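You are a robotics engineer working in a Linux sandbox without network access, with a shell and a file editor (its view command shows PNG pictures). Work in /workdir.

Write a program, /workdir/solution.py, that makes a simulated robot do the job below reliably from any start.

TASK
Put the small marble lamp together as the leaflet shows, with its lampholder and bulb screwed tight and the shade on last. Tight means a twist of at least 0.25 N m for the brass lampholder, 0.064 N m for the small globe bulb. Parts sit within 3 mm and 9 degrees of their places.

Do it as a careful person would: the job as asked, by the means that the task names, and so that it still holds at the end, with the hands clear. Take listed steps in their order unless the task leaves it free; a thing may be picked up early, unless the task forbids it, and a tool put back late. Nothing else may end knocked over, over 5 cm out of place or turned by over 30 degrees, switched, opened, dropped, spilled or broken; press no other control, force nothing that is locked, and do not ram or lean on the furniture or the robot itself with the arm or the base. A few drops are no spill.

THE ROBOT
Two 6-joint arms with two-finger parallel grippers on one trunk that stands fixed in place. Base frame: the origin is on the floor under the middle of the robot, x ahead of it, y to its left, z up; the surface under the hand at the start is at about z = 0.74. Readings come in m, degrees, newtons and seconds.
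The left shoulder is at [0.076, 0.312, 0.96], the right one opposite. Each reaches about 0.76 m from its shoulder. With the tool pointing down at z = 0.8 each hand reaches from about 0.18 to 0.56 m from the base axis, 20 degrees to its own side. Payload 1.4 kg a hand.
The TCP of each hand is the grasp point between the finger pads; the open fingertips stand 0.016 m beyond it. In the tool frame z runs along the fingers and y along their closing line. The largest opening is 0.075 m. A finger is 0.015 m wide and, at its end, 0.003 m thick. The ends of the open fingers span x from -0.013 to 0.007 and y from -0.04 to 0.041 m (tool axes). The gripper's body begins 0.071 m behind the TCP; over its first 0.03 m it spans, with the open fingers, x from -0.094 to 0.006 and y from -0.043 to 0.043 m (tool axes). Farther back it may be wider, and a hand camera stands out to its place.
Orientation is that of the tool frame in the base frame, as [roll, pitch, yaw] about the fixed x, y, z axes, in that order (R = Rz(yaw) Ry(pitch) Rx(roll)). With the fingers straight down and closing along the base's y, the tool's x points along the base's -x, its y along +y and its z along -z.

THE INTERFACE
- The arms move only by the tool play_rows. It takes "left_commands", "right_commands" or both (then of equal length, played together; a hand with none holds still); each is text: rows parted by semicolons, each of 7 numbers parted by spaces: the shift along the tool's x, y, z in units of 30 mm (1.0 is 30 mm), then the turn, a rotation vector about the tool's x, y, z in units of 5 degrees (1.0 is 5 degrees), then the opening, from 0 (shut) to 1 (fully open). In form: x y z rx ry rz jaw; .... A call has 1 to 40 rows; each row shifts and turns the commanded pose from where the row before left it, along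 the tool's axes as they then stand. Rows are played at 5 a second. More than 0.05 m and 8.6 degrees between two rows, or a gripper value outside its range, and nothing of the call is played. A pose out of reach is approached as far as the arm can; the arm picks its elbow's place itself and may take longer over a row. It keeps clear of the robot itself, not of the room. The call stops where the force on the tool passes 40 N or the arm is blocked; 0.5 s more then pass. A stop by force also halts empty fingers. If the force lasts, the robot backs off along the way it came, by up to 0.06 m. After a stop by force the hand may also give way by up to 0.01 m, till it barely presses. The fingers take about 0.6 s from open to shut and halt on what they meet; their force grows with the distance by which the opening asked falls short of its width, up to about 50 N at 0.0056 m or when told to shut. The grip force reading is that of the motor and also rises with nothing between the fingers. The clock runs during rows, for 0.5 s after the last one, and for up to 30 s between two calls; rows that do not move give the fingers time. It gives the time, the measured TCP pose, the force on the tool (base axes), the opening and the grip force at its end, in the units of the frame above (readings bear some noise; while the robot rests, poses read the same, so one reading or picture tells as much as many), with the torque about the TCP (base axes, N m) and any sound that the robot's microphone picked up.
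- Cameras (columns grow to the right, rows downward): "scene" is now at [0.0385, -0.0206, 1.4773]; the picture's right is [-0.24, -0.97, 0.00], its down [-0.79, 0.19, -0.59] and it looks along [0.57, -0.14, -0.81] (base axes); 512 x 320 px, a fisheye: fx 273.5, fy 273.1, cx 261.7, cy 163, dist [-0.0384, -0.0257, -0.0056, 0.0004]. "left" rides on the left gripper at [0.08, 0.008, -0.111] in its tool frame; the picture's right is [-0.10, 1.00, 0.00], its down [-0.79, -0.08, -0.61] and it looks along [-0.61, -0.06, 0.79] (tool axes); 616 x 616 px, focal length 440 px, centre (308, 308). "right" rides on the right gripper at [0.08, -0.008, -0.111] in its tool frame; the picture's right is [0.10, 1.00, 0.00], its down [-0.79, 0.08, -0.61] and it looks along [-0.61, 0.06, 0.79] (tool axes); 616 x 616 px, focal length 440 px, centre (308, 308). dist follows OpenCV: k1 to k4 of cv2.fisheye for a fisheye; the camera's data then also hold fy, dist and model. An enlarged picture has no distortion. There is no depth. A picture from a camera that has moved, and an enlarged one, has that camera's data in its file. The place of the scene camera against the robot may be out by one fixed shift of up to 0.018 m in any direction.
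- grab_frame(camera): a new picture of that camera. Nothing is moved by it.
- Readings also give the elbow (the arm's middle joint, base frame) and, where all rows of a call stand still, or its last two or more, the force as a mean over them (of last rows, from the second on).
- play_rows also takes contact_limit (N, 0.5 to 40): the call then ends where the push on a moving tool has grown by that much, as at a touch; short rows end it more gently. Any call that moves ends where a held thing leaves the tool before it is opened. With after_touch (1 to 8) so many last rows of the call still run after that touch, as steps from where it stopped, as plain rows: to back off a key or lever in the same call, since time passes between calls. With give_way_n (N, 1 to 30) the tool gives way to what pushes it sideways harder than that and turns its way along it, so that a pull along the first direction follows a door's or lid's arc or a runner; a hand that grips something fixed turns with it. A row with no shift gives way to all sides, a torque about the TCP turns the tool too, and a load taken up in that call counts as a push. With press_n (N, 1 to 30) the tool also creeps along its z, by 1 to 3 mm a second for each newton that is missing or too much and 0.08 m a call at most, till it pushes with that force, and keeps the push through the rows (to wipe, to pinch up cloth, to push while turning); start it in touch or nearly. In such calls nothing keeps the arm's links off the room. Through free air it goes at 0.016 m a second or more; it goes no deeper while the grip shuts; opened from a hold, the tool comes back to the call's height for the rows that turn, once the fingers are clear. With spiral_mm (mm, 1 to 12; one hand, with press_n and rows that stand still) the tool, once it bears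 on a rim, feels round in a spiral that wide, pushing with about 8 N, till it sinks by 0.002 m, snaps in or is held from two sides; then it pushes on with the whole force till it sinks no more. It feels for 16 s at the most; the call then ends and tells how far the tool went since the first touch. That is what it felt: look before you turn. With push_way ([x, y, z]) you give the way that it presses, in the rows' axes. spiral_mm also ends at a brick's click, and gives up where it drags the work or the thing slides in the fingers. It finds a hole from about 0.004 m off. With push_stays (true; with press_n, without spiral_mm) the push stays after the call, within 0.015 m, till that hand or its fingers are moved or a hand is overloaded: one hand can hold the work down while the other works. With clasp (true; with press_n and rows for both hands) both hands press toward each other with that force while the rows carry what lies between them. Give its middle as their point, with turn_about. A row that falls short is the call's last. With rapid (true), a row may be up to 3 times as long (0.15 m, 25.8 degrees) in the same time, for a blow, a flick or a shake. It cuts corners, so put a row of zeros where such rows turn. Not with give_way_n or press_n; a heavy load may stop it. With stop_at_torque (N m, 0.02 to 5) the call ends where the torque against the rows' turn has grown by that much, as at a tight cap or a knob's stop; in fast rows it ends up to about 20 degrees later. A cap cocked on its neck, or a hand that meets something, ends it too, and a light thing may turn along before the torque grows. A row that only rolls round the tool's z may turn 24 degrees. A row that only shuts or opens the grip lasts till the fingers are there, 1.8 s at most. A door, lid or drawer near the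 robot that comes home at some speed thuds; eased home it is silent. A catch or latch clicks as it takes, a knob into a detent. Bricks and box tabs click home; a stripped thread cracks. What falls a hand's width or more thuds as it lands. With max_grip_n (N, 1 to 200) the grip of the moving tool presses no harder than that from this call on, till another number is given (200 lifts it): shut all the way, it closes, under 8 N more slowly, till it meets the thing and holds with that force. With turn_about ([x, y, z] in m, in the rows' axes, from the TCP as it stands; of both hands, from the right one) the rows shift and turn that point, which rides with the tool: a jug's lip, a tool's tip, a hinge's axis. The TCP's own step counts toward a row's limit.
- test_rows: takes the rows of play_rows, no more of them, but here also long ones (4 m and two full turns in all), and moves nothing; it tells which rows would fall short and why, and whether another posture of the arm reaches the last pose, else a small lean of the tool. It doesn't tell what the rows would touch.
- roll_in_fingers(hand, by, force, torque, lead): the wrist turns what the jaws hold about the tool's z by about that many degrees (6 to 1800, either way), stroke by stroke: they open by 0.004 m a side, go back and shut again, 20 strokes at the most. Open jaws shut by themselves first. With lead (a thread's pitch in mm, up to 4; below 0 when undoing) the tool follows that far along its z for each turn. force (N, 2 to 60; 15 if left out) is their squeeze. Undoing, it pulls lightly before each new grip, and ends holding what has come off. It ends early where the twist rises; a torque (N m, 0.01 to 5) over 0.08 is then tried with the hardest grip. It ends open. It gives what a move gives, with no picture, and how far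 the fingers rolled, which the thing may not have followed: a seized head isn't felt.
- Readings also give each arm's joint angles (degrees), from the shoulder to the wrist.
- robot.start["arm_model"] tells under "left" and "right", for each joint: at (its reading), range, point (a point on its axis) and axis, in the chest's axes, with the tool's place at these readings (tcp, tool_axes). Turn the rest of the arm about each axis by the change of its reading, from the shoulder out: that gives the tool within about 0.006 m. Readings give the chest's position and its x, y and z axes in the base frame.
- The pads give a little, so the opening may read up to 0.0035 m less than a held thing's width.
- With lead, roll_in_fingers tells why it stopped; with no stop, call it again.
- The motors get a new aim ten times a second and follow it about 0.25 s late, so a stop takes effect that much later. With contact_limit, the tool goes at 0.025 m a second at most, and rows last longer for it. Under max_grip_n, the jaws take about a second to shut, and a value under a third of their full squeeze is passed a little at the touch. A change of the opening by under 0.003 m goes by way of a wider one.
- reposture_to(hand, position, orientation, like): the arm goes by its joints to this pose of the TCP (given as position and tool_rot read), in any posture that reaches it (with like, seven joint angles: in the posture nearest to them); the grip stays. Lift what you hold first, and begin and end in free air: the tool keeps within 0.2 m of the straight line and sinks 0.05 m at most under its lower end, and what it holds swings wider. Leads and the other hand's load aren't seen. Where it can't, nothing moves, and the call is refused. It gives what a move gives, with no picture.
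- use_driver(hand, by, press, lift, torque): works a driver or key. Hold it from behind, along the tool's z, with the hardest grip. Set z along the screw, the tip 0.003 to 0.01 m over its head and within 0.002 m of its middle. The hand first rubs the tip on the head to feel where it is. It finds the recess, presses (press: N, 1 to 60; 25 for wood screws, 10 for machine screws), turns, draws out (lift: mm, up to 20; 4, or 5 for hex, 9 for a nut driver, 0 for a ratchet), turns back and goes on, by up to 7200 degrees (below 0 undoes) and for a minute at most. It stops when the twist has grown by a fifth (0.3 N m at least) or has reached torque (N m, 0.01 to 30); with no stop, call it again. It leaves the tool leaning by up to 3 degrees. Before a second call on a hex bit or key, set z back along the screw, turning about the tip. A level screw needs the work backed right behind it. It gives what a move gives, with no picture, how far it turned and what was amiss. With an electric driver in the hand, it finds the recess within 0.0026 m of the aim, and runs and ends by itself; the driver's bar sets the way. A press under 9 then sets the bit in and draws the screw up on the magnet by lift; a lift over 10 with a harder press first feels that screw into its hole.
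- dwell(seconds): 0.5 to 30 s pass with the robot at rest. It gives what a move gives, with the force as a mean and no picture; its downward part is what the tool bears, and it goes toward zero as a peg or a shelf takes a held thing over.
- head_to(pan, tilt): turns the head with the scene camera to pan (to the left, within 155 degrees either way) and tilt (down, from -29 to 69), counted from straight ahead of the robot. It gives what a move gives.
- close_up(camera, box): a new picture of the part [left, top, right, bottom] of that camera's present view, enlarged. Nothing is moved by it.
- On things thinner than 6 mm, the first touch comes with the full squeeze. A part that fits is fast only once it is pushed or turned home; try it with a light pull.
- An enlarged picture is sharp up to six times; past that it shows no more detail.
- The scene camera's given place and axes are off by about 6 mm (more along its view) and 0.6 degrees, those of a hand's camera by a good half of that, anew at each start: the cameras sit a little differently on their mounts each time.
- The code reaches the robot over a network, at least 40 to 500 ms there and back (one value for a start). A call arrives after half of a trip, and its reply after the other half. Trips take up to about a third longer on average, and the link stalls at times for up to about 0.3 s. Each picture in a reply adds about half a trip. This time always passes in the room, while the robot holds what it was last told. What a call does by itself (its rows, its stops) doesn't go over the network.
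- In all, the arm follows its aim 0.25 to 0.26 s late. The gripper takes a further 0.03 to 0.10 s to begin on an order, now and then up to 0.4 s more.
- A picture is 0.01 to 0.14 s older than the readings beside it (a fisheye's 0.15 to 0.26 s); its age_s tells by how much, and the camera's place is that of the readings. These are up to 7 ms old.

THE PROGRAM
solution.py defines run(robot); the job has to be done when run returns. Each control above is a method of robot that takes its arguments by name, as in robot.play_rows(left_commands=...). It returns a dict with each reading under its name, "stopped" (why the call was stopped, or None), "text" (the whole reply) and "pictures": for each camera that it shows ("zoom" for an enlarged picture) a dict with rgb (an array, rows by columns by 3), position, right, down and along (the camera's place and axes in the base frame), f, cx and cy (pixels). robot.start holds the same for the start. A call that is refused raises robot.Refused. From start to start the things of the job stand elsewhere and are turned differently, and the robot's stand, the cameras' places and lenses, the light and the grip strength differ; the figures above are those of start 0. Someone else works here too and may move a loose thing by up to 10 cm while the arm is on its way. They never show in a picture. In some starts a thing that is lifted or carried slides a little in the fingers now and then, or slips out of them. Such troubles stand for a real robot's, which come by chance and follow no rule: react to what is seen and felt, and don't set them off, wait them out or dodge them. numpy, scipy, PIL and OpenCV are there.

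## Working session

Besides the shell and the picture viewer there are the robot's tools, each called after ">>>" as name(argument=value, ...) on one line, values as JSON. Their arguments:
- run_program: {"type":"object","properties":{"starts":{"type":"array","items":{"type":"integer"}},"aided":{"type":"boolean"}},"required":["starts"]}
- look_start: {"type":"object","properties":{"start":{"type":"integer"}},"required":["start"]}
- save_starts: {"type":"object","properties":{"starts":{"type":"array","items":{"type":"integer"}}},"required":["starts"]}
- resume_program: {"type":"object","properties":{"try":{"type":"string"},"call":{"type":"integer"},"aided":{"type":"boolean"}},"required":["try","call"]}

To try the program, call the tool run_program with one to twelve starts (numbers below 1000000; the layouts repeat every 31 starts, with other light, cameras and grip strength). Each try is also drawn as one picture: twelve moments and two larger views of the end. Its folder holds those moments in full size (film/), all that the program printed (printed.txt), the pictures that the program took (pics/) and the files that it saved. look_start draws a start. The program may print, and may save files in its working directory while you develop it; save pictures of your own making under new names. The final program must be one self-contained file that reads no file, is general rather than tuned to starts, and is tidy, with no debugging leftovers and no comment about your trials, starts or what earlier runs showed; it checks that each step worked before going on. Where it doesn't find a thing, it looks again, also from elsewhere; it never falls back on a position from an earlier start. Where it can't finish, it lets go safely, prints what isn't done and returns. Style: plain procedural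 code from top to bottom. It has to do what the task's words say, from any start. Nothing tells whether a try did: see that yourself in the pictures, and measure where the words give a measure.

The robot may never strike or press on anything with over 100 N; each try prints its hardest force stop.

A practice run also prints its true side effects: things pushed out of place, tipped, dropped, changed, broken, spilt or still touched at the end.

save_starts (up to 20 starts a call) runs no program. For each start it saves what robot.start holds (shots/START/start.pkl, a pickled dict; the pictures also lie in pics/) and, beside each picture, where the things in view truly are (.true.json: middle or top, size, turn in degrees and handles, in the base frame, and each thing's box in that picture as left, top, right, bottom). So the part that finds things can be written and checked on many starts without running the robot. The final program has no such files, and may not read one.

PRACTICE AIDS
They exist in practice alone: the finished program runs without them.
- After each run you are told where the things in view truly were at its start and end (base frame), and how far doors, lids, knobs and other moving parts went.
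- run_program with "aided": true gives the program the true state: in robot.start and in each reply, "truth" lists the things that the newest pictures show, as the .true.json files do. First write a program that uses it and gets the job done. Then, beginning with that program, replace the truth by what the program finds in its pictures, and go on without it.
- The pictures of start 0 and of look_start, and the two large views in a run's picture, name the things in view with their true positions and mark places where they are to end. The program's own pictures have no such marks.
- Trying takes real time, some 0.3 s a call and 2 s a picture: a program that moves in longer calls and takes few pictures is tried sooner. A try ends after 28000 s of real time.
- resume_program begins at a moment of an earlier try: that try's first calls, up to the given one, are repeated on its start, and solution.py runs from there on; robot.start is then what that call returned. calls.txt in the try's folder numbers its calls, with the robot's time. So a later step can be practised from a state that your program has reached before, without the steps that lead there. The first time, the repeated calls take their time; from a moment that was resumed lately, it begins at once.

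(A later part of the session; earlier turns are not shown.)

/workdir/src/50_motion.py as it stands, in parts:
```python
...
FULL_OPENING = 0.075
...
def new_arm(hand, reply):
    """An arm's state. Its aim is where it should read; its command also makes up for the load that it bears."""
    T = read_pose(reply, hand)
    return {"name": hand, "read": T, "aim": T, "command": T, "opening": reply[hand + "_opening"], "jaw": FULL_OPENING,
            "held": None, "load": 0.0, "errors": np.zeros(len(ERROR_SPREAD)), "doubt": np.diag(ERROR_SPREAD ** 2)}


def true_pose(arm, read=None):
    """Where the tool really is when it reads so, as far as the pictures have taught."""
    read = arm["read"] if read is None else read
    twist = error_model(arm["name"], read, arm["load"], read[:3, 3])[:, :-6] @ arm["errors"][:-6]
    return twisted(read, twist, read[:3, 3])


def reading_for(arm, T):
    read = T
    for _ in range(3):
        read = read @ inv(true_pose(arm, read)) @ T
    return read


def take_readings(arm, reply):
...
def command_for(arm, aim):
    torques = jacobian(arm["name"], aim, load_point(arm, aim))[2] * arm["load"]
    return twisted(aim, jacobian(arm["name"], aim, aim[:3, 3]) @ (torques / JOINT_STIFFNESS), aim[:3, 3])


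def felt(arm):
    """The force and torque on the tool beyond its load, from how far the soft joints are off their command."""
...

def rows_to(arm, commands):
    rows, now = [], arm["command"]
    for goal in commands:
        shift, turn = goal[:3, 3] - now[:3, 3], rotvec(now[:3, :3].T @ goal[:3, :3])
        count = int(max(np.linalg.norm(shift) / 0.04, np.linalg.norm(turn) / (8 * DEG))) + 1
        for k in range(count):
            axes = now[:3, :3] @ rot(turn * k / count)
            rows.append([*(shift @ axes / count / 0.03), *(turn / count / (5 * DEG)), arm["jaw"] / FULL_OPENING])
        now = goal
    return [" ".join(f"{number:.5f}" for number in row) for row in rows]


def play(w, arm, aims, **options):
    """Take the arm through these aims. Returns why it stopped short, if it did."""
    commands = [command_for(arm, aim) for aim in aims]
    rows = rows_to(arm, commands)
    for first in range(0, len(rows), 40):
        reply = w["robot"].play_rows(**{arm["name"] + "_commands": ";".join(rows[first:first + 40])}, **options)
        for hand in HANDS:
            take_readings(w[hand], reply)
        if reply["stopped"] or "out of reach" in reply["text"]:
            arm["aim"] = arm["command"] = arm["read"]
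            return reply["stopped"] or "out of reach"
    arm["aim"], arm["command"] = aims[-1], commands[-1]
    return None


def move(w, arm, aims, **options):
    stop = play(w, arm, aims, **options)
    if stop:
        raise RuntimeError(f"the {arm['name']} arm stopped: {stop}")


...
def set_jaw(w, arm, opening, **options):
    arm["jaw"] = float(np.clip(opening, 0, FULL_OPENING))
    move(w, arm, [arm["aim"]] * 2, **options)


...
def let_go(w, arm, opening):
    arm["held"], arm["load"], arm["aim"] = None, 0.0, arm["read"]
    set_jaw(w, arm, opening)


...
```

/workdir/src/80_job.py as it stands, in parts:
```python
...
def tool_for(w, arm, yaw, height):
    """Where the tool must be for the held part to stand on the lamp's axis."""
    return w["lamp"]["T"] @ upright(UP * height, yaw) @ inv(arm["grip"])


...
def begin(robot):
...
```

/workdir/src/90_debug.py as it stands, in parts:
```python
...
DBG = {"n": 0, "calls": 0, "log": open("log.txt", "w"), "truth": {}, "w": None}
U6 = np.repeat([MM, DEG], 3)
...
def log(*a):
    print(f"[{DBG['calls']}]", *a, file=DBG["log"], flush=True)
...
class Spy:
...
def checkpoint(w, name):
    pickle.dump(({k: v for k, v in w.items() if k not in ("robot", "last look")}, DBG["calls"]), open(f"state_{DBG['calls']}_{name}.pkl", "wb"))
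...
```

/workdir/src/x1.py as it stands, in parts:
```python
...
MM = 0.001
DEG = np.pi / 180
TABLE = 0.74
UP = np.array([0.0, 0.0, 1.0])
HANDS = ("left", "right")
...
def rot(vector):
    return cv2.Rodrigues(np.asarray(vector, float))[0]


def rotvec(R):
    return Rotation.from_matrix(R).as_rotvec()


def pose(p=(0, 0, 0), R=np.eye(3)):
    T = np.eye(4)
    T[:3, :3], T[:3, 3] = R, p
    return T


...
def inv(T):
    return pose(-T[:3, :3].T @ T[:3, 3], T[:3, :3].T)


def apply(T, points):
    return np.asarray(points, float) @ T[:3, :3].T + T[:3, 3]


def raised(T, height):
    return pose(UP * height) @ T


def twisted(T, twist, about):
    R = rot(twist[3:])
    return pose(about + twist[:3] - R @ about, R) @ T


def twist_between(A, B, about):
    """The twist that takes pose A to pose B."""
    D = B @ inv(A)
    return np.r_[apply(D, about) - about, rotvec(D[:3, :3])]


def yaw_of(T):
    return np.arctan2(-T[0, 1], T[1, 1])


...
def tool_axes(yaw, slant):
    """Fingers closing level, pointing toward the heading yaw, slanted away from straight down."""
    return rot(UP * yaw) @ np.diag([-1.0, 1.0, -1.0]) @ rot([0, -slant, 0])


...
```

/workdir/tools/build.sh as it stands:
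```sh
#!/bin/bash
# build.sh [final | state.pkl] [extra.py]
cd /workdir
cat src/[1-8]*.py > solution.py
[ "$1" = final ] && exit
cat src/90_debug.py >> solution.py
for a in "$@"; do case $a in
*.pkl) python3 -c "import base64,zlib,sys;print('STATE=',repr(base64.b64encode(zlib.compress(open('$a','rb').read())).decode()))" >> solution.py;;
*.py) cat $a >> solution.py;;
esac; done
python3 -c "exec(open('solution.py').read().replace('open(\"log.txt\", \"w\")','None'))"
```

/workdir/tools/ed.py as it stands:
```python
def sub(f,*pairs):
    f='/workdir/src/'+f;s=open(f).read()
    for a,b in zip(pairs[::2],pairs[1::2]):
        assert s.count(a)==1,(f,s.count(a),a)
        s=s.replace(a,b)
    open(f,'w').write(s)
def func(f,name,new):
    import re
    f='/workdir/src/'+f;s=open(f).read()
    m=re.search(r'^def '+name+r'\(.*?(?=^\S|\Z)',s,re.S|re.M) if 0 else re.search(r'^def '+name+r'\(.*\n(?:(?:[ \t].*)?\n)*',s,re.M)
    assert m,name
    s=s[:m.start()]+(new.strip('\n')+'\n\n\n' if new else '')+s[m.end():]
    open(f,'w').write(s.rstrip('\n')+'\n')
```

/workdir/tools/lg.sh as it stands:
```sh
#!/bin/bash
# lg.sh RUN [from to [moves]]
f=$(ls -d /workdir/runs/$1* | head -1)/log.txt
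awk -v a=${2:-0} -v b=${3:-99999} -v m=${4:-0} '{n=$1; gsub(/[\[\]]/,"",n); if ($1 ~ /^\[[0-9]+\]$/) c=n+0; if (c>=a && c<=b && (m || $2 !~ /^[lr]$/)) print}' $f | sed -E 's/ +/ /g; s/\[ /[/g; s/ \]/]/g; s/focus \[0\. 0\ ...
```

```bash
cd /workdir && cat > src/x3.py <<'EOF'

def where(w, arm, tag):
    r = w["robot"].grab_frame(camera=arm["name"]) if tag.endswith("!") else {"truth": []}
    m = DBG["move"]; h = arm["name"]
    log(tag, (apply(inv(w["lamp"]["T"]), (true_pose(arm) @ arm["grip"])[:3, 3]) / MM).round(1), f"yaw {yaw_of(true_pose(arm))/DEG:.1f}", felt(arm).round(2), m[h + "_torque"], m[h + "_opening"], [(t["centre"], t["yaw"], t["tilt"]) for t in r["truth"] if t["name"] in ("brass lampholder", "marble lamp foot")])
def body(robot):
    w = begin(robot)
    arm = w["right"]; part = arm["held"]
    yaw = yaw_of(arm["held"]["T"])
    def at(a): return reading_for(arm, tool_for(w, arm, yaw + a * DEG, z))
    for k in range(24):
        z = part["T"][2, 3] - TABLE
        arm["load"] = -0.5
        stop = play(w, arm, [at(-a) for a in range(6, 91, 6)], stop_at_torque=0.35); where(w, arm, f"stroke {k} {stop}" + ("!" if k % 4 == 0 or stop else ""))
        if stop: break
        let_go(w, arm, 0.058)
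        move(w, arm, [at(-a) for a in range(84, -1, -7)] + [at(0)])
        set_jaw(w, arm, 0, max_grip_n=40); arm["held"] = part; take_readings(arm, DBG["move"]); where(w, arm, "   grip")
        checkpoint(w, f"s{k}")
    checkpoint(w, "tight")
    a = (yaw_of(part["T"]) - yaw) / DEG
    let_go(w, arm, 0.058)
    move(w, arm, [at(b) for b in np.linspace(a, 0, 12)])
    set_jaw(w, arm, 0, max_grip_n=200); arm["held"] = part
    for b in range(1, 12):
        move(w, arm, [at(-b * 1.5)] * 3); where(w, arm, f"more {b * 1.5}" + ("!" if b % 3 == 2 else ""))
def run(robot):
    try: body(Spy(robot))
    except Exception:
        log(traceback.format_exc()); print(traceback.format_exc()[-900:])
EOF
tools/build.sh runs/020_start9/state_405_in.pkl src/x3.py
```

```text
(no output)
```

>>> resume_program(try="020_start9", call=405, aided=true)

```text
start 9: the program ran to its end; ended at 756 s after 120 calls; force stops 0; side effects: none; picture: runs/021_start9/film.png
truly, at the start (base frame, m): tall marble taper middle [0.345, 0.124, 0.77], turned -117.0 degrees; brass band middle [0.54, 0.315, 0.757], turned -90.0 degrees; brass band middle [0.54, 0.245, 0.757], turned -90.0 degrees; brass band middle [0.54, 0.175, 0.757], turned -90.0 degrees; green marble block middle [0.455, 0.266, 0.747], turned -163.0 degrees; green marble block middle [0.395, 0.402, 0.747], turned -165.0 degrees; flared marble block middle [0.342, 0.034, 0.765], turned 6.0 degrees; small linen lampshade middle [0.588, -0.354, 0.785], turned -151.0 degrees; brass lampholder middle [0.319, -0.074, 0.759], turned -84.0 degrees; small globe bulb middle [0.343, -0.29, 0.772], turned -163.0 degrees; marble lamp foot middle [0.455, -0.03, 0.835], turned -90.0 degrees
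truly, at the end (base frame, m): tall marble taper middle [0.455, -0.03, 0.794], turned 180.0 degrees; brass band middle [0.455, -0.03, 0.864], turned -180.0 degrees; brass band middle [0.455, -0.031, 0.845], turned -180.0 degrees; flared marble block middle [0.455, -0.031, 0.892], turned 0.0 degrees; small linen lampshade middle [0.588, -0.354, 0.785], turned -151.0 degrees; brass lampholder middle [0.455, -0.03, 0.937], turned -66.0 degrees; small globe bulb middle [0.343, -0.29, 0.772], turned -163.0 degrees; marble lamp foot middle [0.455, -0.03, 0.835], turned -90.0 degrees; leaflet middle [0.764, 0.036, 0.873], turned -98.0 degrees
```

```bash
cd /workdir && tools/lg.sh 021_start9 0 999 | cut -c1-260
```

```text
[407] stroke 0 None! [0.8 0.8 183.3] yaw 1.1 [0.46 -0.21 -0.4 0.14 -0.02 0.1] [0.09 -0.07 0.07] 0.0415 [[0.455 -0.03 0.94] -144.0 0 [0.455 -0.03 0.835] -90.0 0]
[410] grip [-0.4 0.2 184.5] yaw 90.9 [-0.21 0.12 0.22 -0.02 -0.06 -0.06] [-0.04 0.0 0.02] 0.0422 []
[411] stroke 1 None [0.5 0.5 184.7] yaw 1.3 [0.58 -0.33 -0.36 0.13 -0.04 0.19] [-0.01 0.11 0.09] 0.042 []
[414] grip [-0.3 0.4 186.1] yaw 90.8 [-0.18 0.15 0.25 0. -0.07 -0.08] [-0.06 0.03 0.01] 0.0419 []
[415] stroke 2 None [0.3 0.5 186.] yaw 1.4 [0.51 -0.27 -0.32 0.1 -0.03 0.18] [0.01 -0.1 0.11] 0.0421 []
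[418] grip [-0.6 0.2 186.2] yaw 90.9 [-0.1 0.2 -0.19 0.05 -0.08 -0.07] [-0.04 0.03 0.07] 0.0421 []
[419] stroke 3 None [-0.1 0.6 186.1] yaw 1.0 [0.11 0.01 -0.18 0.04 -0.05 0.05] [-0.01 -0.02 0.09] 0.0421 []
[422] grip [-0.2 -0.5 187.6] yaw 90.9 [-0.15 -0.22 0.42 -0.01 -0.03 0.] [-0.03 -0.1 -0.03] 0.042 []
[424] stroke 4 None! [0.1 0.5 187.6] yaw 1.5 [0.63 -0.48 -0.36 0.17 -0.03 0.24] [-0.06 -0.07 0.07] 0.042 [[0.455 -0.03 0.939] -140.0 0 [0.455 -0.03 0.835] -90.0 0]
[427] grip [0. -0.7 188.5] yaw 90.6 [-0.13 0.07 0.13 0.01 -0.08 -0.11] [-0.03 0.11 -0.02] 0.042 []
[428] stroke 5 None [0.2 -0.4 188.7] yaw 1.5 [0.67 -0.71 -0.25 0.19 0.01 0.26] [-0.11 -0.04 0.05] 0.042 []
[431] grip [0.2 -0.9 188.3] yaw 90.9 [-0. -0.12 -0.08 0.01 -0.04 0.] [0.03 -0.21 -0.05] 0.0418 []
[432] stroke 6 None [0.4 -0.1 188.4] yaw 1.5 [0.67 -0.56 -0.3 0.16 -0.02 0.25] [-0.17 0.03 0.02] 0.0419 []
[435] grip [0.3 -1.9 189.5] yaw 91.0 [-0.14 -0.53 0.41 -0.01 -0.06 0.05] [0.02 -0.24 -0.02] 0.0425 []
[436] stroke 7 None [-1. 0.3 189.4] yaw 1.7 [0.27 -0.31 -0.23 0.11 -0.09 0.22] [-0.04 -0.06 0.1] 0.0419 []
[439] grip [0.1 -1.6 188.5] yaw 90.8 [0.16 -0.28 -0.34 0.13 -0.05 -0.03] [-0.02 -0.07 -0.02] 0.0421 []
[441] stroke 8 None! [-0.2 -1. 188.4] yaw 1.5 [0.65 -0.77 -0.36 0.21 -0.05 0.28] [-0.15 -0.07 0.1] 0.0421 [[0.455 -0.03 0.938] -138.0 0 [0.455 -0.03 0.835] -90.0 0]
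[444] grip [-0.1 -1.8 189.8] yaw 90.9 [-0.13 -0.51 0.37 0.05 -0.07 0.] [-0.04 -0.03 -0.01] 0.0418 []
[445] stroke 9 None [-1. -0.5 189.6] yaw 2.0 [0.6 -0.71 -0.38 0.2 -0.09 0.35] [-0.09 0.02 0.1] 0.0418 []
[448] grip [0.1 -2.4 191.3] yaw 90.7 [-0.15 -0.52 0.44 0.04 -0.08 -0.04] [0.02 -0.09 -0.06] 0.0422 []
[449] stroke 10 None [-7.3 -1.2 191.] yaw 1.5 [-1.19 -0.82 0.66 0.23 -0.01 0.13] [0.11 0.06 0.0] 0.039 []
[452] grip [0.4 -2.3 193.1] yaw 90.9 [-0.09 -0.68 0.52 0.06 -0.07 0.01] [-0.03 0.01 0.01] 0.0389 []
[453] stroke 11 None [-0.8 -1. 192.8] yaw 1.0 [0.33 -0.64 -0.26 0.2 -0.02 0.15] [0.13 0.0 0.11] 0.0389 []
[456] grip [-1.3 -3.2 194.5] yaw 90.9 [-0.26 -0.95 0.58 0.09 -0.06 0.04] [0.02 -0.02 0.01] 0.0001 []
[458] stroke 12 None! [-1.8 -5.3 193.8] yaw 1.0 [0.18 -1.28 -0.05 0.21 -0.03 0.2] [-0.02 0.04 0.01] 0.0001 [[0.455 -0.03 0.937] -65.0 0 [0.455 -0.03 0.835] -90.0 0]
[461] grip [-1.8 -3.7 195.5] yaw 91.0 [-0.35 -1.06 0.6 0.06 -0.06 0.07] [0.0 0.01 0.02] 0.0002 []
[462] stroke 13 None [-1.9 -4.9 194.2] yaw 0.9 [0.3 -1.24 -0.3 0.24 -0.01 0.19] [0.02 -0.03 0.01] 0.0002 []
[465] grip [-1.2 -3.9 195.8] yaw 90.9 [-0.07 -1.22 0.36 0.15 -0.02 0.09] [-0.07 -0.03 -0.03] 0.0 []
[466] stroke 14 None [-2.3 -4.9 194.3] yaw 0.9 [0.07 -1.05 -0.21 0.17 -0.04 0.15] [0.06 0.0 0.07] 0.0 []
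[469] grip [-0.6 -3.3 197.] yaw 91.0 [-0.19 -0.98 0.54 0.07 -0.06 0.07] [0.02 0.02 -0.02] 0.0 []
[470] stroke 15 None [-2.1 -5.1 195.8] yaw 1.1 [0.38 -1.44 -0.28 0.28 -0.02 0.26] [-0.01 0.0 0.05] 0.0 []
[473] grip [-0.9 -3.7 197.6] yaw 90.9 [-0.03 -1.19 0.41 0.17 -0.03 0.07] [-0.02 0.01 -0.01] 0.0 []
[475] stroke 16 None! [-2.3 -5.7 196.9] yaw 0.9 [-0.05 -1.23 0.08 0.18 -0.02 0.15] [-0.09 0.03 0.0] 0.0 [[0.455 -0.03 0.937] -66.0 0 [0.455 -0.03 0.835] -90.0 0]
[478] grip [-0.7 -4.2 197.1] yaw 90.8 [0.1 -1.29 0.19 0.19 0. 0.08] [-0.01 0.0 0.04] 0.0002 []
[479] stroke 17 None [-1.9 -6.7 195.8] yaw 0.8 [0.47 -1.74 -0.33 0.34 -0.01 0.25] [0.0 0.02 0.06] 0.0002 []
[482] grip [-1. -4.8 197.3] yaw 90.8 [-0.11 -1.26 0.38 0.13 -0.05 0.05] [0.01 0.0 0.03] 0.0001 []
[483] stroke 18 None [-1.9 -6.3 195.8] yaw 1.2 [0.6 -1.77 -0.36 0.33 0.01 0.32] [0.05 0.01 0.04] 0.0001 []
[486] grip [0. -4.7 198.9] yaw 90.7 [-0.04 -1.47 0.8 0.12 -0.01 0.08] [0.0 0.03 0.03] 0.0001 []
[487] stroke 19 None [-1.5 -7.4 198.1] yaw 1.1 [0.71 -2.11 -0.25 0.39 0.02 0.35] [0.01 -0.03 0.05] 0.0001 []
[490] grip [-0.7 -5. 199.4] yaw 91.0 [-0.03 -1.61 0.6 0.14 0. 0.16] [-0.02 -0.02 0.01] 0.0 []
[492] stroke 20 None! [-1.3 -7.5 198.4] yaw 0.9 [0.51 -1.77 -0.21 0.28 -0.01 0.26] [-0.02 0.09 0.05] 0.0 [[0.455 -0.03 0.937] -66.0 0 [0.455 -0.03 0.835] -90.0 0]
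[495] grip [-1.1 -5.3 199.1] yaw 90.7 [-0.05 -1.38 0.27 0.17 -0.04 0.06] [-0.01 0.03 0.01] 0.0002 []
[496] stroke 21 None [-1.7 -7.6 198.2] yaw 0.9 [0.44 -1.88 -0.14 0.31 0.01 0.26] [0.02 -0.01 0.11] 0.0002 []
[499] grip [-0.5 -5.6 200.7] yaw 90.8 [-0.03 -1.88 0.95 0.17 0.01 0.14] [-0.01 0.02 0.01] 0.0 []
[500] stroke 22 None [-1.9 -7.9 199.3] yaw 0.9 [0.63 -2.11 -0.36 0.4 0.02 0.31] [0.02 0.0 0.04] 0.0 []
[503] grip [-0.1 -5.7 201.] yaw 90.7 [0.15 -1.82 0.58 0.21 0.03 0.13] [0.0 0.0 -0.01] 0.0 []
[504] stroke 23 None [-1. -9. 200.] yaw 0.8 [0.86 -2.42 -0.28 0.42 0.07 0.35] [-0.05 0.03 0.02] 0.0 []
[507] grip [-1. -6.6 201.] yaw 90.9 [0.09 -2.18 0.56 0.26 0.01 0.19] [-0.01 0.01 -0.01] 0.0 []
[511] more 1.5 [0.6 -8.4 198.7] yaw 89.2 [0.57 -2.55 0.02 0.38 0.05 0.22] [-0.01 0.0 0.03] 0.0 []
[513] more 3.0! [1.1 -7.6 199.8] yaw 87.8 [0.63 -2.82 0.58 0.33 0.18 0.32] [0.03 0.01 0.02] 0.0 [[0.455 -0.03 0.937] -66.0 0 [0.455 -0.03 0.835] -90.0 0]
[514] more 4.5 [1.3 -6.9 199.8] yaw 86.3 [0.59 -2.42 0.4 0.29 0.13 0.26] [-0.02 -0.03 0.04] 0.0 []
[515] more 6.0 [0.9 -7.4 199.7] yaw 84.8 [0.66 -2.85 0.59 0.34 0.2 0.34] [0.03 0.01 0.04] 0.0 []
[517] more 7.5! [1.2 -7.6 199.9] yaw 83.4 [0.68 -2.95 0.63 0.35 0.19 0.36] [-0.04 -0.02 0.01] 0.0 [[0.455 -0.03 0.937] -66.0 0 [0.455 -0.03 0.835] -90.0 0]
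[518] more 9.0 [0.5 -7.4 201.5] yaw 81.9 [0.33 -2.78 0.96 0.29 0.12 0.29] [-0.02 0.01 0.0] 0.0 []
[519] more 10.5 [1.2 -7.7 200.1] yaw 80.3 [0.61 -2.72 0.52 0.35 0.13 0.28] [-0.02 0.0 0.03] 0.0 []
[521] more 12.0! [1. -7.2 200.2] yaw 78.8 [0.65 -2.85 0.74 0.32 0.22 0.34] [0.01 0.01 0.0] 0.0 [[0.455 -0.03 0.937] -66.0 0 [0.455 -0.03 0.835] -90.0 0]
[522] more 13.5 [1.1 -8.3 199.5] yaw 77.2 [0.67 -2.88 0.49 0.36 0.16 0.3] [-0.01 0.0 -0.01] 0.0 []
[523] more 15.0 [1.6 -7.2 199.7] yaw 75.7 [0.69 -2.51 0.37 0.32 0.14 0.28] [0.0 -0.01 0.02] 0.0 []
[525] more 16.5! [1. -7.3 200.] yaw 74.4 [0.61 -2.77 0.61 0.32 0.18 0.33] [-0.02 0.01 0.01] 0.0 [[0.455 -0.03 0.937] -66.0 0 [0.455 -0.03 0.835] -90.0 0]
```

```bash
cd /workdir && cat > src/x4.py <<'EOF'

def body(robot):
    w = {"robot": robot, "things": []}
    for hand in HANDS: w[hand] = new_arm(hand, robot.start)
    arm = w["right"]
    A = pose([0.35, -0.25, 0.95], tool_axes(10 * DEG, 40 * DEG))
    move(w, arm, [A, A])
    for opts in ({}, {"stop_at_torque": 1.0}):
        for step in (7.5, 4, 2):
            path = [twisted(A, np.r_[0, 0, 0, UP * a * DEG], A[:3, 3] - [0.2, 0, 0]) for a in np.arange(0, 46, step)]
            move(w, arm, path[1:], **opts)
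            move(w, arm, path[-2::-1], **opts)
            log(step, opts, DBG["move"]["text"][-200:] if opts and step == 2 else "")
def run(robot):
    try: body(Spy(robot))
    except Exception:
        log(traceback.format_exc()); print(traceback.format_exc()[-900:])
EOF
tools/build.sh src/x4.py
```

```text
(no output)
```

>>> run_program(starts=[9])

```text
start 9: the program ran to its end; ended at 41 s after 13 calls; force stops 0; side effects: none; picture: runs/022_start9/film.png
truly, at the start (base frame, m): tall marble taper middle [0.345, 0.124, 0.77], turned -117.0 degrees; brass band middle [0.54, 0.315, 0.757], turned -90.0 degrees; brass band middle [0.54, 0.245, 0.757], turned -90.0 degrees; brass band middle [0.54, 0.175, 0.757], turned -90.0 degrees; green marble block middle [0.455, 0.266, 0.747], turned -163.0 degrees; green marble block middle [0.395, 0.402, 0.747], turned -165.0 degrees; flared marble block middle [0.342, 0.034, 0.765], turned 6.0 degrees; small linen lampshade middle [0.588, -0.354, 0.785], turned -151.0 degrees; brass lampholder middle [0.319, -0.074, 0.759], turned -84.0 degrees; small globe bulb middle [0.343, -0.29, 0.772], turned -163.0 degrees; marble lamp foot middle [0.455, -0.03, 0.835], turned -90.0 degrees
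truly, at the end (base frame, m): tall marble taper middle [0.345, 0.124, 0.77], turned -117.0 degrees; brass band middle [0.54, 0.315, 0.757], turned -90.0 degrees; brass band middle [0.54, 0.245, 0.757], turned -90.0 degrees; brass band middle [0.54, 0.175, 0.757], turned -90.0 degrees; green marble block middle [0.455, 0.266, 0.747], turned -163.0 degrees; green marble block middle [0.395, 0.402, 0.747], turned -165.0 degrees; flared marble block middle [0.342, 0.034, 0.765], turned 6.0 degrees; small linen lampshade middle [0.588, -0.354, 0.785], turned -151.0 degrees; brass lampholder middle [0.319, -0.074, 0.759], turned -84.0 degrees; small globe bulb middle [0.343, -0.29, 0.772], turned -163.0 degrees; marble lamp foot middle [0.455, -0.03, 0.835], turned -90.0 degrees
```

```bash
cd /workdir && tools/lg.sh 022_start9 0 999 1 | cut -c1-160
```

```text
[1] r t2 n2 true [350.7 -250.6 950.] yaw 9.7 lag [0.7 -0.6 -0. -0.1 0.3 -0.3] F [0.3 -0. 0.1] T [-0.02 0.1 -0.03] Tz -0.04 o 74.8 g 0.1 
[2] r t4 n6 true [291.5 -110.2 949.8] yaw 54.6 lag [0.1 -1.6 -0.2 0. 0. -0.4] F [0. -0.8 0.2] T [0.11 0.01 -0.] Tz 0.0 o 74.8 g 0.1 
[3] r t6 n6 true [350.7 -249.7 950.7] yaw 10.3 lag [0.7 0.3 0.7 -0.1 -0.1 0.3] F [0.1 -0.2 0.2] T [0.01 0.03 0.07] Tz -0.04 o 74.8 g 0.1 
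[3] 7.5 {} 
[4] r t8 n11 true [295.3 -112.4 950.6] yaw 53.7 lag [1.4 -1.3 0.6 0.1 -0.2 -0.3] F [0.6 -1.2 0.4] T [0.16 0.09 0.1] Tz -0.05 o 74.8 g 0.0 
[5] r t11 n11 true [350.1 -250.1 952.] yaw 10.5 lag [0.1 -0.1 2. 0. -0.2 0.5] F [-0.7 -1. 1.3] T [0.13 0.04 0.18] Tz 0.04 o 74.8 g 0.0 
[5] 4 {} 
[6] r t16 n22 true [295.3 -112.4 951.] yaw 53.5 lag [1.4 -1.3 1. 0.2 -0.2 -0.5] F [0.4 -1.2 0.6] T [0.17 0.08 0.05] Tz -0.06 o 74.8 g 0.0 
[7] r t21 n22 true [349.9 -250.8 951.3] yaw 10.2 lag [-0.1 -0.8 1.3 0.2 0. 0.2] F [-0.5 -1.6 1.] T [0.25 0.07 0.21] Tz 0.04 o 74.8 g 0.1 
[7] 2 {} 
[8] r t23 n6 true [292.5 -111.3 951.] yaw 54.7 lag [1.1 -2.7 1. 0.2 -0.1 -0.3] F [0.5 -2.5 1.2] T [0.29 0.16 0.2] Tz -0.03 o 74.8 g 0.0 {stop_at_torque: 1.0}
[9] r t25 n6 true [350.3 -251.8 951.4] yaw 10.3 lag [0.3 -1.8 1.4 0. -0.1 0.3] F [-0.3 -2.2 1.] T [0.32 0.07 0.3] Tz -0.03 o 74.8 g 0.0 {stop_at_torque: 1.0}
[9] 7.5 {stop_at_torque: 1.0} 
[10] r t28 n11 true [294.6 -114.3 952.] yaw 53.4 lag [0.7 -3.2 2. 0.3 -0.1 -0.6] F [-0.1 -2.9 2.] T [0.3 0.13 0.13] Tz 0.05 o 74.8 g 0.0 {stop_at_torque: 1.0}
[11] r t31 n11 true [349.8 -252.4 952.2] yaw 10.1 lag [-0.2 -2.4 2.2 0.1 -0.1 0.1] F [-0.9 -2.6 1.7] T [0.37 0.08 0.3] Tz 0.03 o 74.8 g 0.0 {stop_at_torque: 1.0
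[11] 4 {stop_at_torque: 1.0} 
[12] r t36 n22 true [293.4 -114.8 951.9] yaw 53.7 lag [-0.5 -3.7 1.9 0.2 0.1 -0.3] F [-0.2 -3.6 2.5] T [0.35 0.18 0.23] Tz 0.03 o 74.8 g 0.1 {stop_at_torque: 1.
[13] r t41 n22 true [350.6 -252.6 953.3] yaw 10.5 lag [0.6 -2.6 3.3 0.2 -0.1 0.5] F [-0.9 -3.9 2.4] T [0.57 0.18 0.52] Tz -0.01 o 74.8 g 0.1 {stop_at_torque: 1.
[13] 2 {stop_at_torque: 1.0} 66]
right joints allow a turn about the tools z of: [120.0 -120.0]
chest position: [0.0001 -0.0001 0.96]
chest axes: [[1.0 0.0 0.0] [0.0 1.0 0.0] [0.0 0.0 1.0]]
head pan tilt: [7.7 55.8]
```

```bash
cd /workdir && cat > src/x4.py <<'EOF'

def body(robot):
    w = {"robot": robot, "things": []}
    for hand in HANDS: w[hand] = new_arm(hand, robot.start)
    arm = w["right"]
    at = lambda a: pose([0.44, -0.04, 0.96], tool_axes(a * DEG, 40 * DEG))
    move(w, arm, [pose([0.35, -0.25, 1.0], tool_axes(10 * DEG, 40 * DEG)), raised(at(90), 0.04)])
    at = lambda a: pose([0.44, -0.04, 0.99], tool_axes(a * DEG, 40 * DEG))
    for name, tail, opts, back in (("plain", 0, {}, 7.5), ("tail", 1, {}, 7.5), ("torque", 0, {"stop_at_torque": 1.0}, 7.5), ("torque tail", 1, {"stop_at_torque": 1.0}, 7.5), ("slow back", 0, {}, 3)):
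        out = []
        for k in range(8):
            move(w, arm, [at(a) for a in np.arange(82.5, 44, -7.5)] + [at(45)] * tail, **opts)
            move(w, arm, [at(a) for a in np.arange(45 + back, 91, back)] + [at(90)] * tail)
            out.append((twist_between(arm['aim'], arm['read'], arm['read'][:3,3])/U6).round(1)[:3])
        log(name, *out)
def run(robot):
    try: body(Spy(robot))
    except Exception:
        log(traceback.format_exc()); print(traceback.format_exc()[-900:])
EOF
tools/build.sh src/x4.py
```

```text
(no output)
```

>>> run_program(starts=[9], aided=true)

```text
start 9: the program ran to its end; ended at 171 s after 81 calls; force stops 0; side effects: none; picture: runs/023_start9/film.png
truly, at the start (base frame, m): tall marble taper middle [0.345, 0.124, 0.77], turned -117.0 degrees; brass band middle [0.54, 0.315, 0.757], turned -90.0 degrees; brass band middle [0.54, 0.245, 0.757], turned -90.0 degrees; brass band middle [0.54, 0.175, 0.757], turned -90.0 degrees; green marble block middle [0.455, 0.266, 0.747], turned -163.0 degrees; green marble block middle [0.395, 0.402, 0.747], turned -165.0 degrees; flared marble block middle [0.342, 0.034, 0.765], turned 6.0 degrees; small linen lampshade middle [0.588, -0.354, 0.785], turned -151.0 degrees; brass lampholder middle [0.319, -0.074, 0.759], turned -84.0 degrees; small globe bulb middle [0.343, -0.29, 0.772], turned -163.0 degrees; marble lamp foot middle [0.455, -0.03, 0.835], turned -90.0 degrees
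truly, at the end (base frame, m): tall marble taper middle [0.345, 0.124, 0.77], turned -117.0 degrees; brass band middle [0.54, 0.315, 0.757], turned -90.0 degrees; brass band middle [0.54, 0.245, 0.757], turned -90.0 degrees; brass band middle [0.54, 0.175, 0.757], turned -90.0 degrees; green marble block middle [0.455, 0.266, 0.747], turned -163.0 degrees; green marble block middle [0.395, 0.402, 0.747], turned -165.0 degrees; flared marble block middle [0.342, 0.034, 0.765], turned 6.0 degrees; small linen lampshade middle [0.588, -0.354, 0.785], turned -151.0 degrees; brass lampholder middle [0.319, -0.074, 0.759], turned -84.0 degrees; small globe bulb middle [0.343, -0.29, 0.772], turned -163.0 degrees; marble lamp foot middle [0.455, -0.03, 0.835], turned -90.0 degrees; leaflet middle [0.764, 0.036, 0.873], turned -98.0 degrees
```

```bash
cd /workdir && tools/lg.sh 023_start9 0 999 | cut -c1-200
```

```text
[17] plain [-1. -0.1 -0.4] [-1.6 0.7 0.5] [-0.5 0.8 0.3] [-1. -0.3 0.4] [-0.8 0.1 0.3] [-1.4 -0.1 0.] [-1.5 1.5 0.9] [-1.5 0.7 0.7]
[33] tail [-1.5 -0.2 -0.] [-0.3 0.3 0.7] [-1. 0.2 0.8] [-1.3 1.1 0.7] [-0.5 0.5 0.9] [-0.7 0.2 0.5] [-0.7 0. 0.2] [-1.5 0. 0.2]
[49] torque [-0.9 0.6 0.3] [-0.9 -0.2 -0.3] [-0.9 -0. -0.1] [-0.9 -0.1 -0.1] [-1.1 0.3 -0.3] [0.2 0.1 1.3] [-1. 1.2 0.7] [-1.7 0.9 0.1]
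[65] torque tail [-1.6 -0.1 -0.2] [-1.5 0.1 0.1] [-1.7 0. 1.2] [-1.2 0.3 1.3] [-1.2 -0.2 -0.2] [-0.8 0.3 0.7] [-1.1 0.6 -0.] [-1.6 0.1 1.1]
[81] slow back [-1. 0.4 0.2] [-1.3 -0.3 0.8] [-1. 0.4 -0.3] [-1. 0.4 0.8] [-0.5 0.5 0.1] [-0.4 0.5 0.6] [-1.3 1.2 0.4] [-0.4 -0.1 1.2]
```

```bash
cd /workdir && cat > src/x4.py <<'EOF'

def body(robot):
    w = {"robot": robot, "things": []}
    for hand in HANDS: w[hand] = new_arm(hand, robot.start)
    arm = w["right"]
    A = pose([0.35, -0.25, 1.0], tool_axes(10 * DEG, 40 * DEG))
    move(w, arm, [A, A])
    lag = lambda: (twist_between(arm['aim'], arm['read'], arm['read'][:3,3])/U6).round(1)
    def cycles(name, fwd, back, n=6):
        out = []
        for k in range(n):
            move(w, arm, fwd); move(w, arm, back); out.append(lag()[:3])
        log(name, *out, lag()[3:])
    sh = lambda d: pose([0, d * MM, 0]) @ A
    cycles("tiny 0.012", [sh(0.012 * k) for k in range(1, 39)] + [sh(20)], [A])
    cycles("small 0.12", [sh(0.12 * k) for k in range(1, 39)] + [sh(20)], [A], 3)
    cycles("line", [sh(17.37 * k) for k in range(1, 9)], [A])
    for step in (7.5, 2):
        path = [twisted(A, np.r_[0, 0, 0, UP * a * DEG], A[:3, 3] - [0.2, 0, 0]) for a in np.arange(0, 46, step)]
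        cycles(f"arc {step}", path[1:], path[-2::-1])
def run(robot):
    try: body(Spy(robot))
    except Exception:
        log(traceback.format_exc()); print(traceback.format_exc()[-900:])
EOF
tools/build.sh src/x4.py
```

```text
(no output)
```

>>> run_program(starts=[9], aided=true)

```text
start 9: the program ran to its end; ended at 189 s after 55 calls; force stops 0; side effects: none; picture: runs/024_start9/film.png
truly, at the start (base frame, m): tall marble taper middle [0.345, 0.124, 0.77], turned -117.0 degrees; brass band middle [0.54, 0.315, 0.757], turned -90.0 degrees; brass band middle [0.54, 0.245, 0.757], turned -90.0 degrees; brass band middle [0.54, 0.175, 0.757], turned -90.0 degrees; green marble block middle [0.455, 0.266, 0.747], turned -163.0 degrees; green marble block middle [0.395, 0.402, 0.747], turned -165.0 degrees; flared marble block middle [0.342, 0.034, 0.765], turned 6.0 degrees; small linen lampshade middle [0.588, -0.354, 0.785], turned -151.0 degrees; brass lampholder middle [0.319, -0.074, 0.759], turned -84.0 degrees; small globe bulb middle [0.343, -0.29, 0.772], turned -163.0 degrees; marble lamp foot middle [0.455, -0.03, 0.835], turned -90.0 degrees
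truly, at the end (base frame, m): tall marble taper middle [0.345, 0.124, 0.77], turned -117.0 degrees; brass band middle [0.54, 0.315, 0.757], turned -90.0 degrees; brass band middle [0.54, 0.245, 0.757], turned -90.0 degrees; brass band middle [0.54, 0.175, 0.757], turned -90.0 degrees; green marble block middle [0.455, 0.266, 0.747], turned -163.0 degrees; green marble block middle [0.395, 0.402, 0.747], turned -165.0 degrees; flared marble block middle [0.342, 0.034, 0.765], turned 6.0 degrees; small linen lampshade middle [0.588, -0.354, 0.785], turned -151.0 degrees; brass lampholder middle [0.319, -0.074, 0.759], turned -84.0 degrees; small globe bulb middle [0.343, -0.29, 0.772], turned -163.0 degrees; marble lamp foot middle [0.455, -0.03, 0.835], turned -90.0 degrees
```

```bash
cd /workdir && tools/lg.sh 024_start9 0 999 | cut -c1-200
```

```text
[13] tiny 0.012 [0.3 0.1 -0.] [0.6 -0.3 -0.1] [1.3 -0.2 0.4] [1.3 -0.8 0.7] [1.3 -1.6 0.1] [1.2 -2.3 0.3] [0.2 -0.1 -0.1]
[19] small 0.12 [1.1 -2.6 -0.4] [-0.3 -3.7 0.7] [-1.4 -4.7 0.6] [0.2 0. -0.2]
[31] line [-0.4 -4.8 0.8] [-0.6 -5.3 1.1] [-0.5 -3.8 1.4] [-0.6 -5.7 1.7] [-1.6 -5.5 2.3] [-1.2 -4.9 1.7] [0.2 -0.1 -0.3]
[43] arc 7.5 [-3.2 -4.6 2.2] [-2.9 -4.5 2.8] [-3.4 -5.1 1.7] [-3.3 -6. 1.8] [-3.3 -5. 3.2] [-3.8 -5.1 1.5] [0.1 0. 0.1]
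[55] arc 2 [-4.4 -6.7 2.9] [-4.1 -7.6 3.] [-4.4 -9. 4.8] [-5. -10.7 4.5] [-4.7 -11.7 5.8] [-4.8 -12.5 5.2] [0.2 -0.1 0.3]
```

```bash
cd /workdir/tools && cat > e1.py <<'EOF'
from ed import *
func('50_motion.py','rows_to','''
def rows_to(arm, commands):
    """Rows in whole tenths of a millimetre and of a degree, and the command that they add up to."""
    rows, now = [], arm["command"]
    for goal in commands:
        way = inv(now) @ goal
        count = int(max(np.linalg.norm(way[:3, 3]) / 0.04, np.linalg.norm(rotvec(way[:3, :3])) / (8 * DEG))) + 1
        for left in range(count, 0, -1):
            way = inv(now) @ goal
            shift, turn = (way[:3, 3] / left).round(4), (rotvec(way[:3, :3]) / left / DEG).round(1)
            rows.append(" ".join(f"{number:.5f}" for number in (*(shift / 0.03), *(turn / 5), arm["jaw"] / FULL_OPENING)))
            now = now @ pose(shift, rot(turn * DEG))
    return rows, now
''')
sub('50_motion.py','''    commands = [command_for(arm, aim) for aim in aims]
    rows = rows_to(arm, commands)
''','''    rows, command = rows_to(arm, [command_for(arm, aim) for aim in aims])
''','aims[-1], commands[-1]','aims[-1], command')
sub('x3.py','''        z = part["T"][2, 3] - TABLE
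''','''        z = max(0.183 - 0.0003 * k, 0.178)
''','''arm["held"] = part; take_readings(arm, DBG["move"]); where(w, arm, "   grip")''','''arm["held"] = part''')
EOF
python3 e1.py; cd ..; tools/build.sh runs/020_start9/state_405_in.pkl src/x3.py
```

```text
(no output)
```

>>> resume_program(try="020_start9", call=405, aided=true)

```text
start 9: the program ran to its end; ended at 670 s after 88 calls; force stops 0; side effects: lamp holder is still touched; picture: runs/025_start9/film.png
truly, at the start (base frame, m): tall marble taper middle [0.345, 0.124, 0.77], turned -117.0 degrees; brass band middle [0.54, 0.315, 0.757], turned -90.0 degrees; brass band middle [0.54, 0.245, 0.757], turned -90.0 degrees; brass band middle [0.54, 0.175, 0.757], turned -90.0 degrees; green marble block middle [0.455, 0.266, 0.747], turned -163.0 degrees; green marble block middle [0.395, 0.402, 0.747], turned -165.0 degrees; flared marble block middle [0.342, 0.034, 0.765], turned 6.0 degrees; small linen lampshade middle [0.588, -0.354, 0.785], turned -151.0 degrees; brass lampholder middle [0.319, -0.074, 0.759], turned -84.0 degrees; small globe bulb middle [0.343, -0.29, 0.772], turned -163.0 degrees; marble lamp foot middle [0.455, -0.03, 0.835], turned -90.0 degrees
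truly, at the end (base frame, m): tall marble taper middle [0.455, -0.03, 0.794], turned 180.0 degrees; brass band middle [0.455, -0.03, 0.864], turned 179.0 degrees; flared marble block middle [0.455, -0.03, 0.892], turned 0.0 degrees; small linen lampshade middle [0.588, -0.354, 0.785], turned -151.0 degrees; brass lampholder middle [0.455, -0.03, 0.936], turned -79.0 degrees; small globe bulb middle [0.343, -0.29, 0.772], turned -163.0 degrees; marble lamp foot middle [0.455, -0.03, 0.835], turned -90.0 degrees; leaflet middle [0.764, 0.036, 0.873], turned -98.0 degrees
```

```bash
cd /workdir && tools/lg.sh 025_start9 0 999 | cut -c1-300
```

```text
[407] stroke 0 None! [0.6 1. 183.4] yaw 1.3 [0.45 -0.31 -0.27 0.16 -0.01 0.15] [0.04 0.01 0.05] 0.0416 [[0.455 -0.03 0.94] -144.0 0 [0.455 -0.03 0.835] -90.0 0]
[411] stroke 1 None [1. 0.3 183.8] yaw 1.5 [0.75 -0.61 -0.17 0.18 -0.02 0.28] [-0.13 0.02 0.05] 0.0423 []
[415] stroke 2 None [0.8 0.5 183.9] yaw 1.2 [0.12 -0.11 0.16 0.03 -0.05 0.08] [-0.07 -0.03 0.1] 0.0423 []
[419] stroke 3 None [1. 0.5 181.5] yaw 1.4 [0.78 -0.22 -0.57 0.09 -0.03 0.19] [-0.1 0.03 0.08] 0.0421 []
[424] stroke 4 None! [0.3 0.1 182.6] yaw 1.4 [0.41 -0.5 -0.01 0.13 0.01 0.19] [-0.01 0.07 0.08] 0.0414 [[0.455 -0.03 0.939] -122.0 0 [0.455 -0.03 0.835] -90.0 0]
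[428] stroke 5 None [-1.6 0.2 182.5] yaw 1.1 [-0.21 -0.53 0.47 0.14 0.1 0.08] [-0.07 -0.1 0.06] 0.0395 []
[432] stroke 6 None [-0.5 0.4 183.4] yaw 1.4 [-0.07 -0.48 0.51 0.12 -0.01 0.17] [-0.08 -0.11 0.01] 0.0393 []
[436] stroke 7 None [0.7 0.6 182.5] yaw 1.0 [0.19 -0.32 0.19 0.11 0.01 0.09] [0.06 0.02 0.04] 0.0393 []
[441] stroke 8 None! [0.2 -0.4 180.8] yaw 1.4 [0.57 -0.61 -0.24 0.17 -0.01 0.22] [-0.03 -0.12 0.12] 0.0393 [[0.455 -0.03 0.938] -111.0 0 [0.455 -0.03 0.835] -90.0 0]
[445] stroke 9 None [1.9 0.6 180.9] yaw 1.4 [0.78 -0.18 -0.39 0.07 -0.07 0.18] [-0.01 -0.16 0.09] 0.0393 []
[449] stroke 10 None [1.1 0.4 181.3] yaw 1.2 [0.28 -0.16 0.1 0.04 -0.03 0.1] [-0.09 -0.08 0.01] 0.0392 []
[453] stroke 11 None [1.1 0.7 179.9] yaw 1.2 [0.59 -0.18 -0.35 0.09 -0.02 0.13] [0.02 0.16 0.12] 0.0396 []
[458] stroke 12 None! [0.5 0.5 180.5] yaw 1.2 [0.15 -0.18 0.16 0.04 0.01 0.09] [-0.05 0.24 0.12] 0.0392 [[0.455 -0.03 0.937] -112.0 0 [0.455 -0.03 0.835] -90.0 0]
[462] stroke 13 None [1.9 -0. 178.1] yaw 1.1 [0.9 -0.18 -0.65 0.06 0.02 0.12] [0.13 -0.23 0.06] 0.0393 []
[466] stroke 14 None [0.5 0.6 178.7] yaw 1.3 [0.52 -0.23 -0.28 0.08 0.01 0.15] [-0.06 0.05 0.15] 0.0395 []
[470] stroke 15 None [0.8 0.4 179.9] yaw 1.3 [0.23 -0.3 0.24 0.06 0.03 0.13] [-0.03 -0.08 0.05] 0.0395 []
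[474] !! play_rows stopped in row 8 right hand: the torque grew by the amount asked; the commanded pose is now the measured one stopped in row 8 right hand: the torque grew by the amount asked; the commanded pose is now the measured one
[475] stroke 16 stopped in row 8 right hand: the torque grew by the amount asked; the commanded pose is now the measured one! [1. 1.2 179.5] yaw 47.4 [-0. -0. -0.49 -0. 0. 0.] [0.15 0.02 -0.11] 0.0396 [[0.455 -0.03 0.936] -65.0 0 [0.455 -0.03 0.835] -90.0 0]
[479] more 1.5 [-0.1 0.8 179.9] yaw 90.9 [0.02 -1.18 0.82 -0. 0.11 0.49] [-0.03 0.02 0.12] 0.0391 []
[481] more 3.0! [-0.5 1.5 179.8] yaw 89.8 [-0.01 -1.28 0.84 -0.02 0.13 0.61] [-0.03 -0.05 0.24] 0.0391 [[0.455 -0.03 0.936] -67.0 0 [0.455 -0.03 0.835] -90.0 0]
[482] more 4.5 [-0.5 1.6 179.8] yaw 88.4 [0.07 -1.37 0.84 0.01 0.15 0.63] [-0.03 -0.02 0.19] 0.0391 []
[483] more 6.0 [-0.4 1.8 179.8] yaw 87.1 [0.15 -1.45 0.81 0.04 0.16 0.66] [-0.02 -0.03 0.22] 0.0391 []
[485] more 7.5! [-0.3 2. 179.8] yaw 85.4 [0.17 -1.25 0.65 0.06 0.11 0.58] [-0.08 -0.04 0.31] 0.0391 [[0.455 -0.03 0.936] -71.0 0 [0.455 -0.03 0.835] -90.0 0]
[486] more 9.0 [-0.2 2. 179.9] yaw 84.1 [0.33 -1.54 0.67 0.14 0.15 0.65] [0.07 -0.05 0.25] 0.0391 []
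[487] more 10.5 [-0.5 2.7 180.] yaw 83.1 [0.31 -1.66 0.74 0.11 0.16 0.76] [0.1 -0.09 0.3] 0.0391 []
[489] more 12.0! [-0.4 2.6 180.] yaw 81.8 [0.36 -1.83 0.83 0.1 0.19 0.83] [0.13 -0.05 0.34] 0.0391 [[0.455 -0.03 0.936] -75.0 0 [0.455 -0.03 0.835] -90.0 0]
[490] more 13.5 [-0.2 2.8 180.] yaw 80.1 [0.48 -1.71 0.61 0.19 0.15 0.76] [0.1 -0.05 0.38] 0.0391 []
[491] more 15.0 [-0.3 2.7 180.] yaw 79.2 [0.53 -2.09 0.82 0.15 0.22 0.92] [0.1 -0.12 0.39] 0.0391 []
[493] more 16.5! [-0.2 2.7 180.1] yaw 77.3 [0.49 -1.72 0.67 0.15 0.17 0.77] [0.13 0.06 0.4] 0.0391 [[0.455 -0.03 0.936] -79.0 0 [0.455 -0.03 0.835] -90.0 0]
```

```bash
cd /workdir && python3 - <<'EOF'
s=open('src/x3.py').read()
a=s.index('    for k in range(24)'); b=s.index('def run(robot)')
s=s[:a]+'''    z = 0.178
    let_go(w, arm, 0.058)
    move(w, arm, [at(b) for b in np.linspace(0, 48, 8)])
    set_jaw(w, arm, 0, max_grip_n=200); arm["held"] = part
    for b in range(1, 22):
        move(w, arm, [at(48 - b * 4)] * 3); where(w, arm, f"more {b * 4}" + ("!" if b % 3 == 0 else ""))
        if b == 5: checkpoint(w, "good"); log(DBG["move"]["text"])
'''+s[b:]
open('src/x5.py','w').write(s)
EOF
tools/build.sh runs/025_start9/state_475_tight.pkl src/x5.py
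```

```text
(no output)
```

>>> resume_program(try="025_start9", call=475, aided=true)

```text
start 9: the program ran to its end; ended at 682 s after 31 calls; force stops 0; side effects: lamp holder is still touched; picture: runs/026_start9/film.png
truly, at the start (base frame, m): tall marble taper middle [0.345, 0.124, 0.77], turned -117.0 degrees; brass band middle [0.54, 0.315, 0.757], turned -90.0 degrees; brass band middle [0.54, 0.245, 0.757], turned -90.0 degrees; brass band middle [0.54, 0.175, 0.757], turned -90.0 degrees; green marble block middle [0.455, 0.266, 0.747], turned -163.0 degrees; green marble block middle [0.395, 0.402, 0.747], turned -165.0 degrees; flared marble block middle [0.342, 0.034, 0.765], turned 6.0 degrees; small linen lampshade middle [0.588, -0.354, 0.785], turned -151.0 degrees; brass lampholder middle [0.319, -0.074, 0.759], turned -84.0 degrees; small globe bulb middle [0.343, -0.29, 0.772], turned -163.0 degrees; marble lamp foot middle [0.455, -0.03, 0.835], turned -90.0 degrees
truly, at the end (base frame, m): tall marble taper middle [0.441, -0.02, 0.794], turned 139.0 degrees; brass band middle [0.441, -0.02, 0.864], turned 138.0 degrees; brass band middle [0.441, -0.021, 0.845], turned 139.0 degrees; green marble block middle [0.441, -0.021, 0.855], turned 139.0 degrees; green marble block middle [0.441, -0.021, 0.836], turned 49.0 degrees; flared marble block middle [0.441, -0.021, 0.892], turned -41.0 degrees; small linen lampshade middle [0.588, -0.354, 0.785], turned -151.0 degrees; brass lampholder middle [0.441, -0.02, 0.936], turned -136.0 degrees; small globe bulb middle [0.343, -0.29, 0.772], turned -163.0 degrees; marble lamp foot middle [0.441, -0.02, 0.835], turned -131.0 degrees; leaflet middle [0.764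, 0.036, 0.873], turned -98.0 degrees
```

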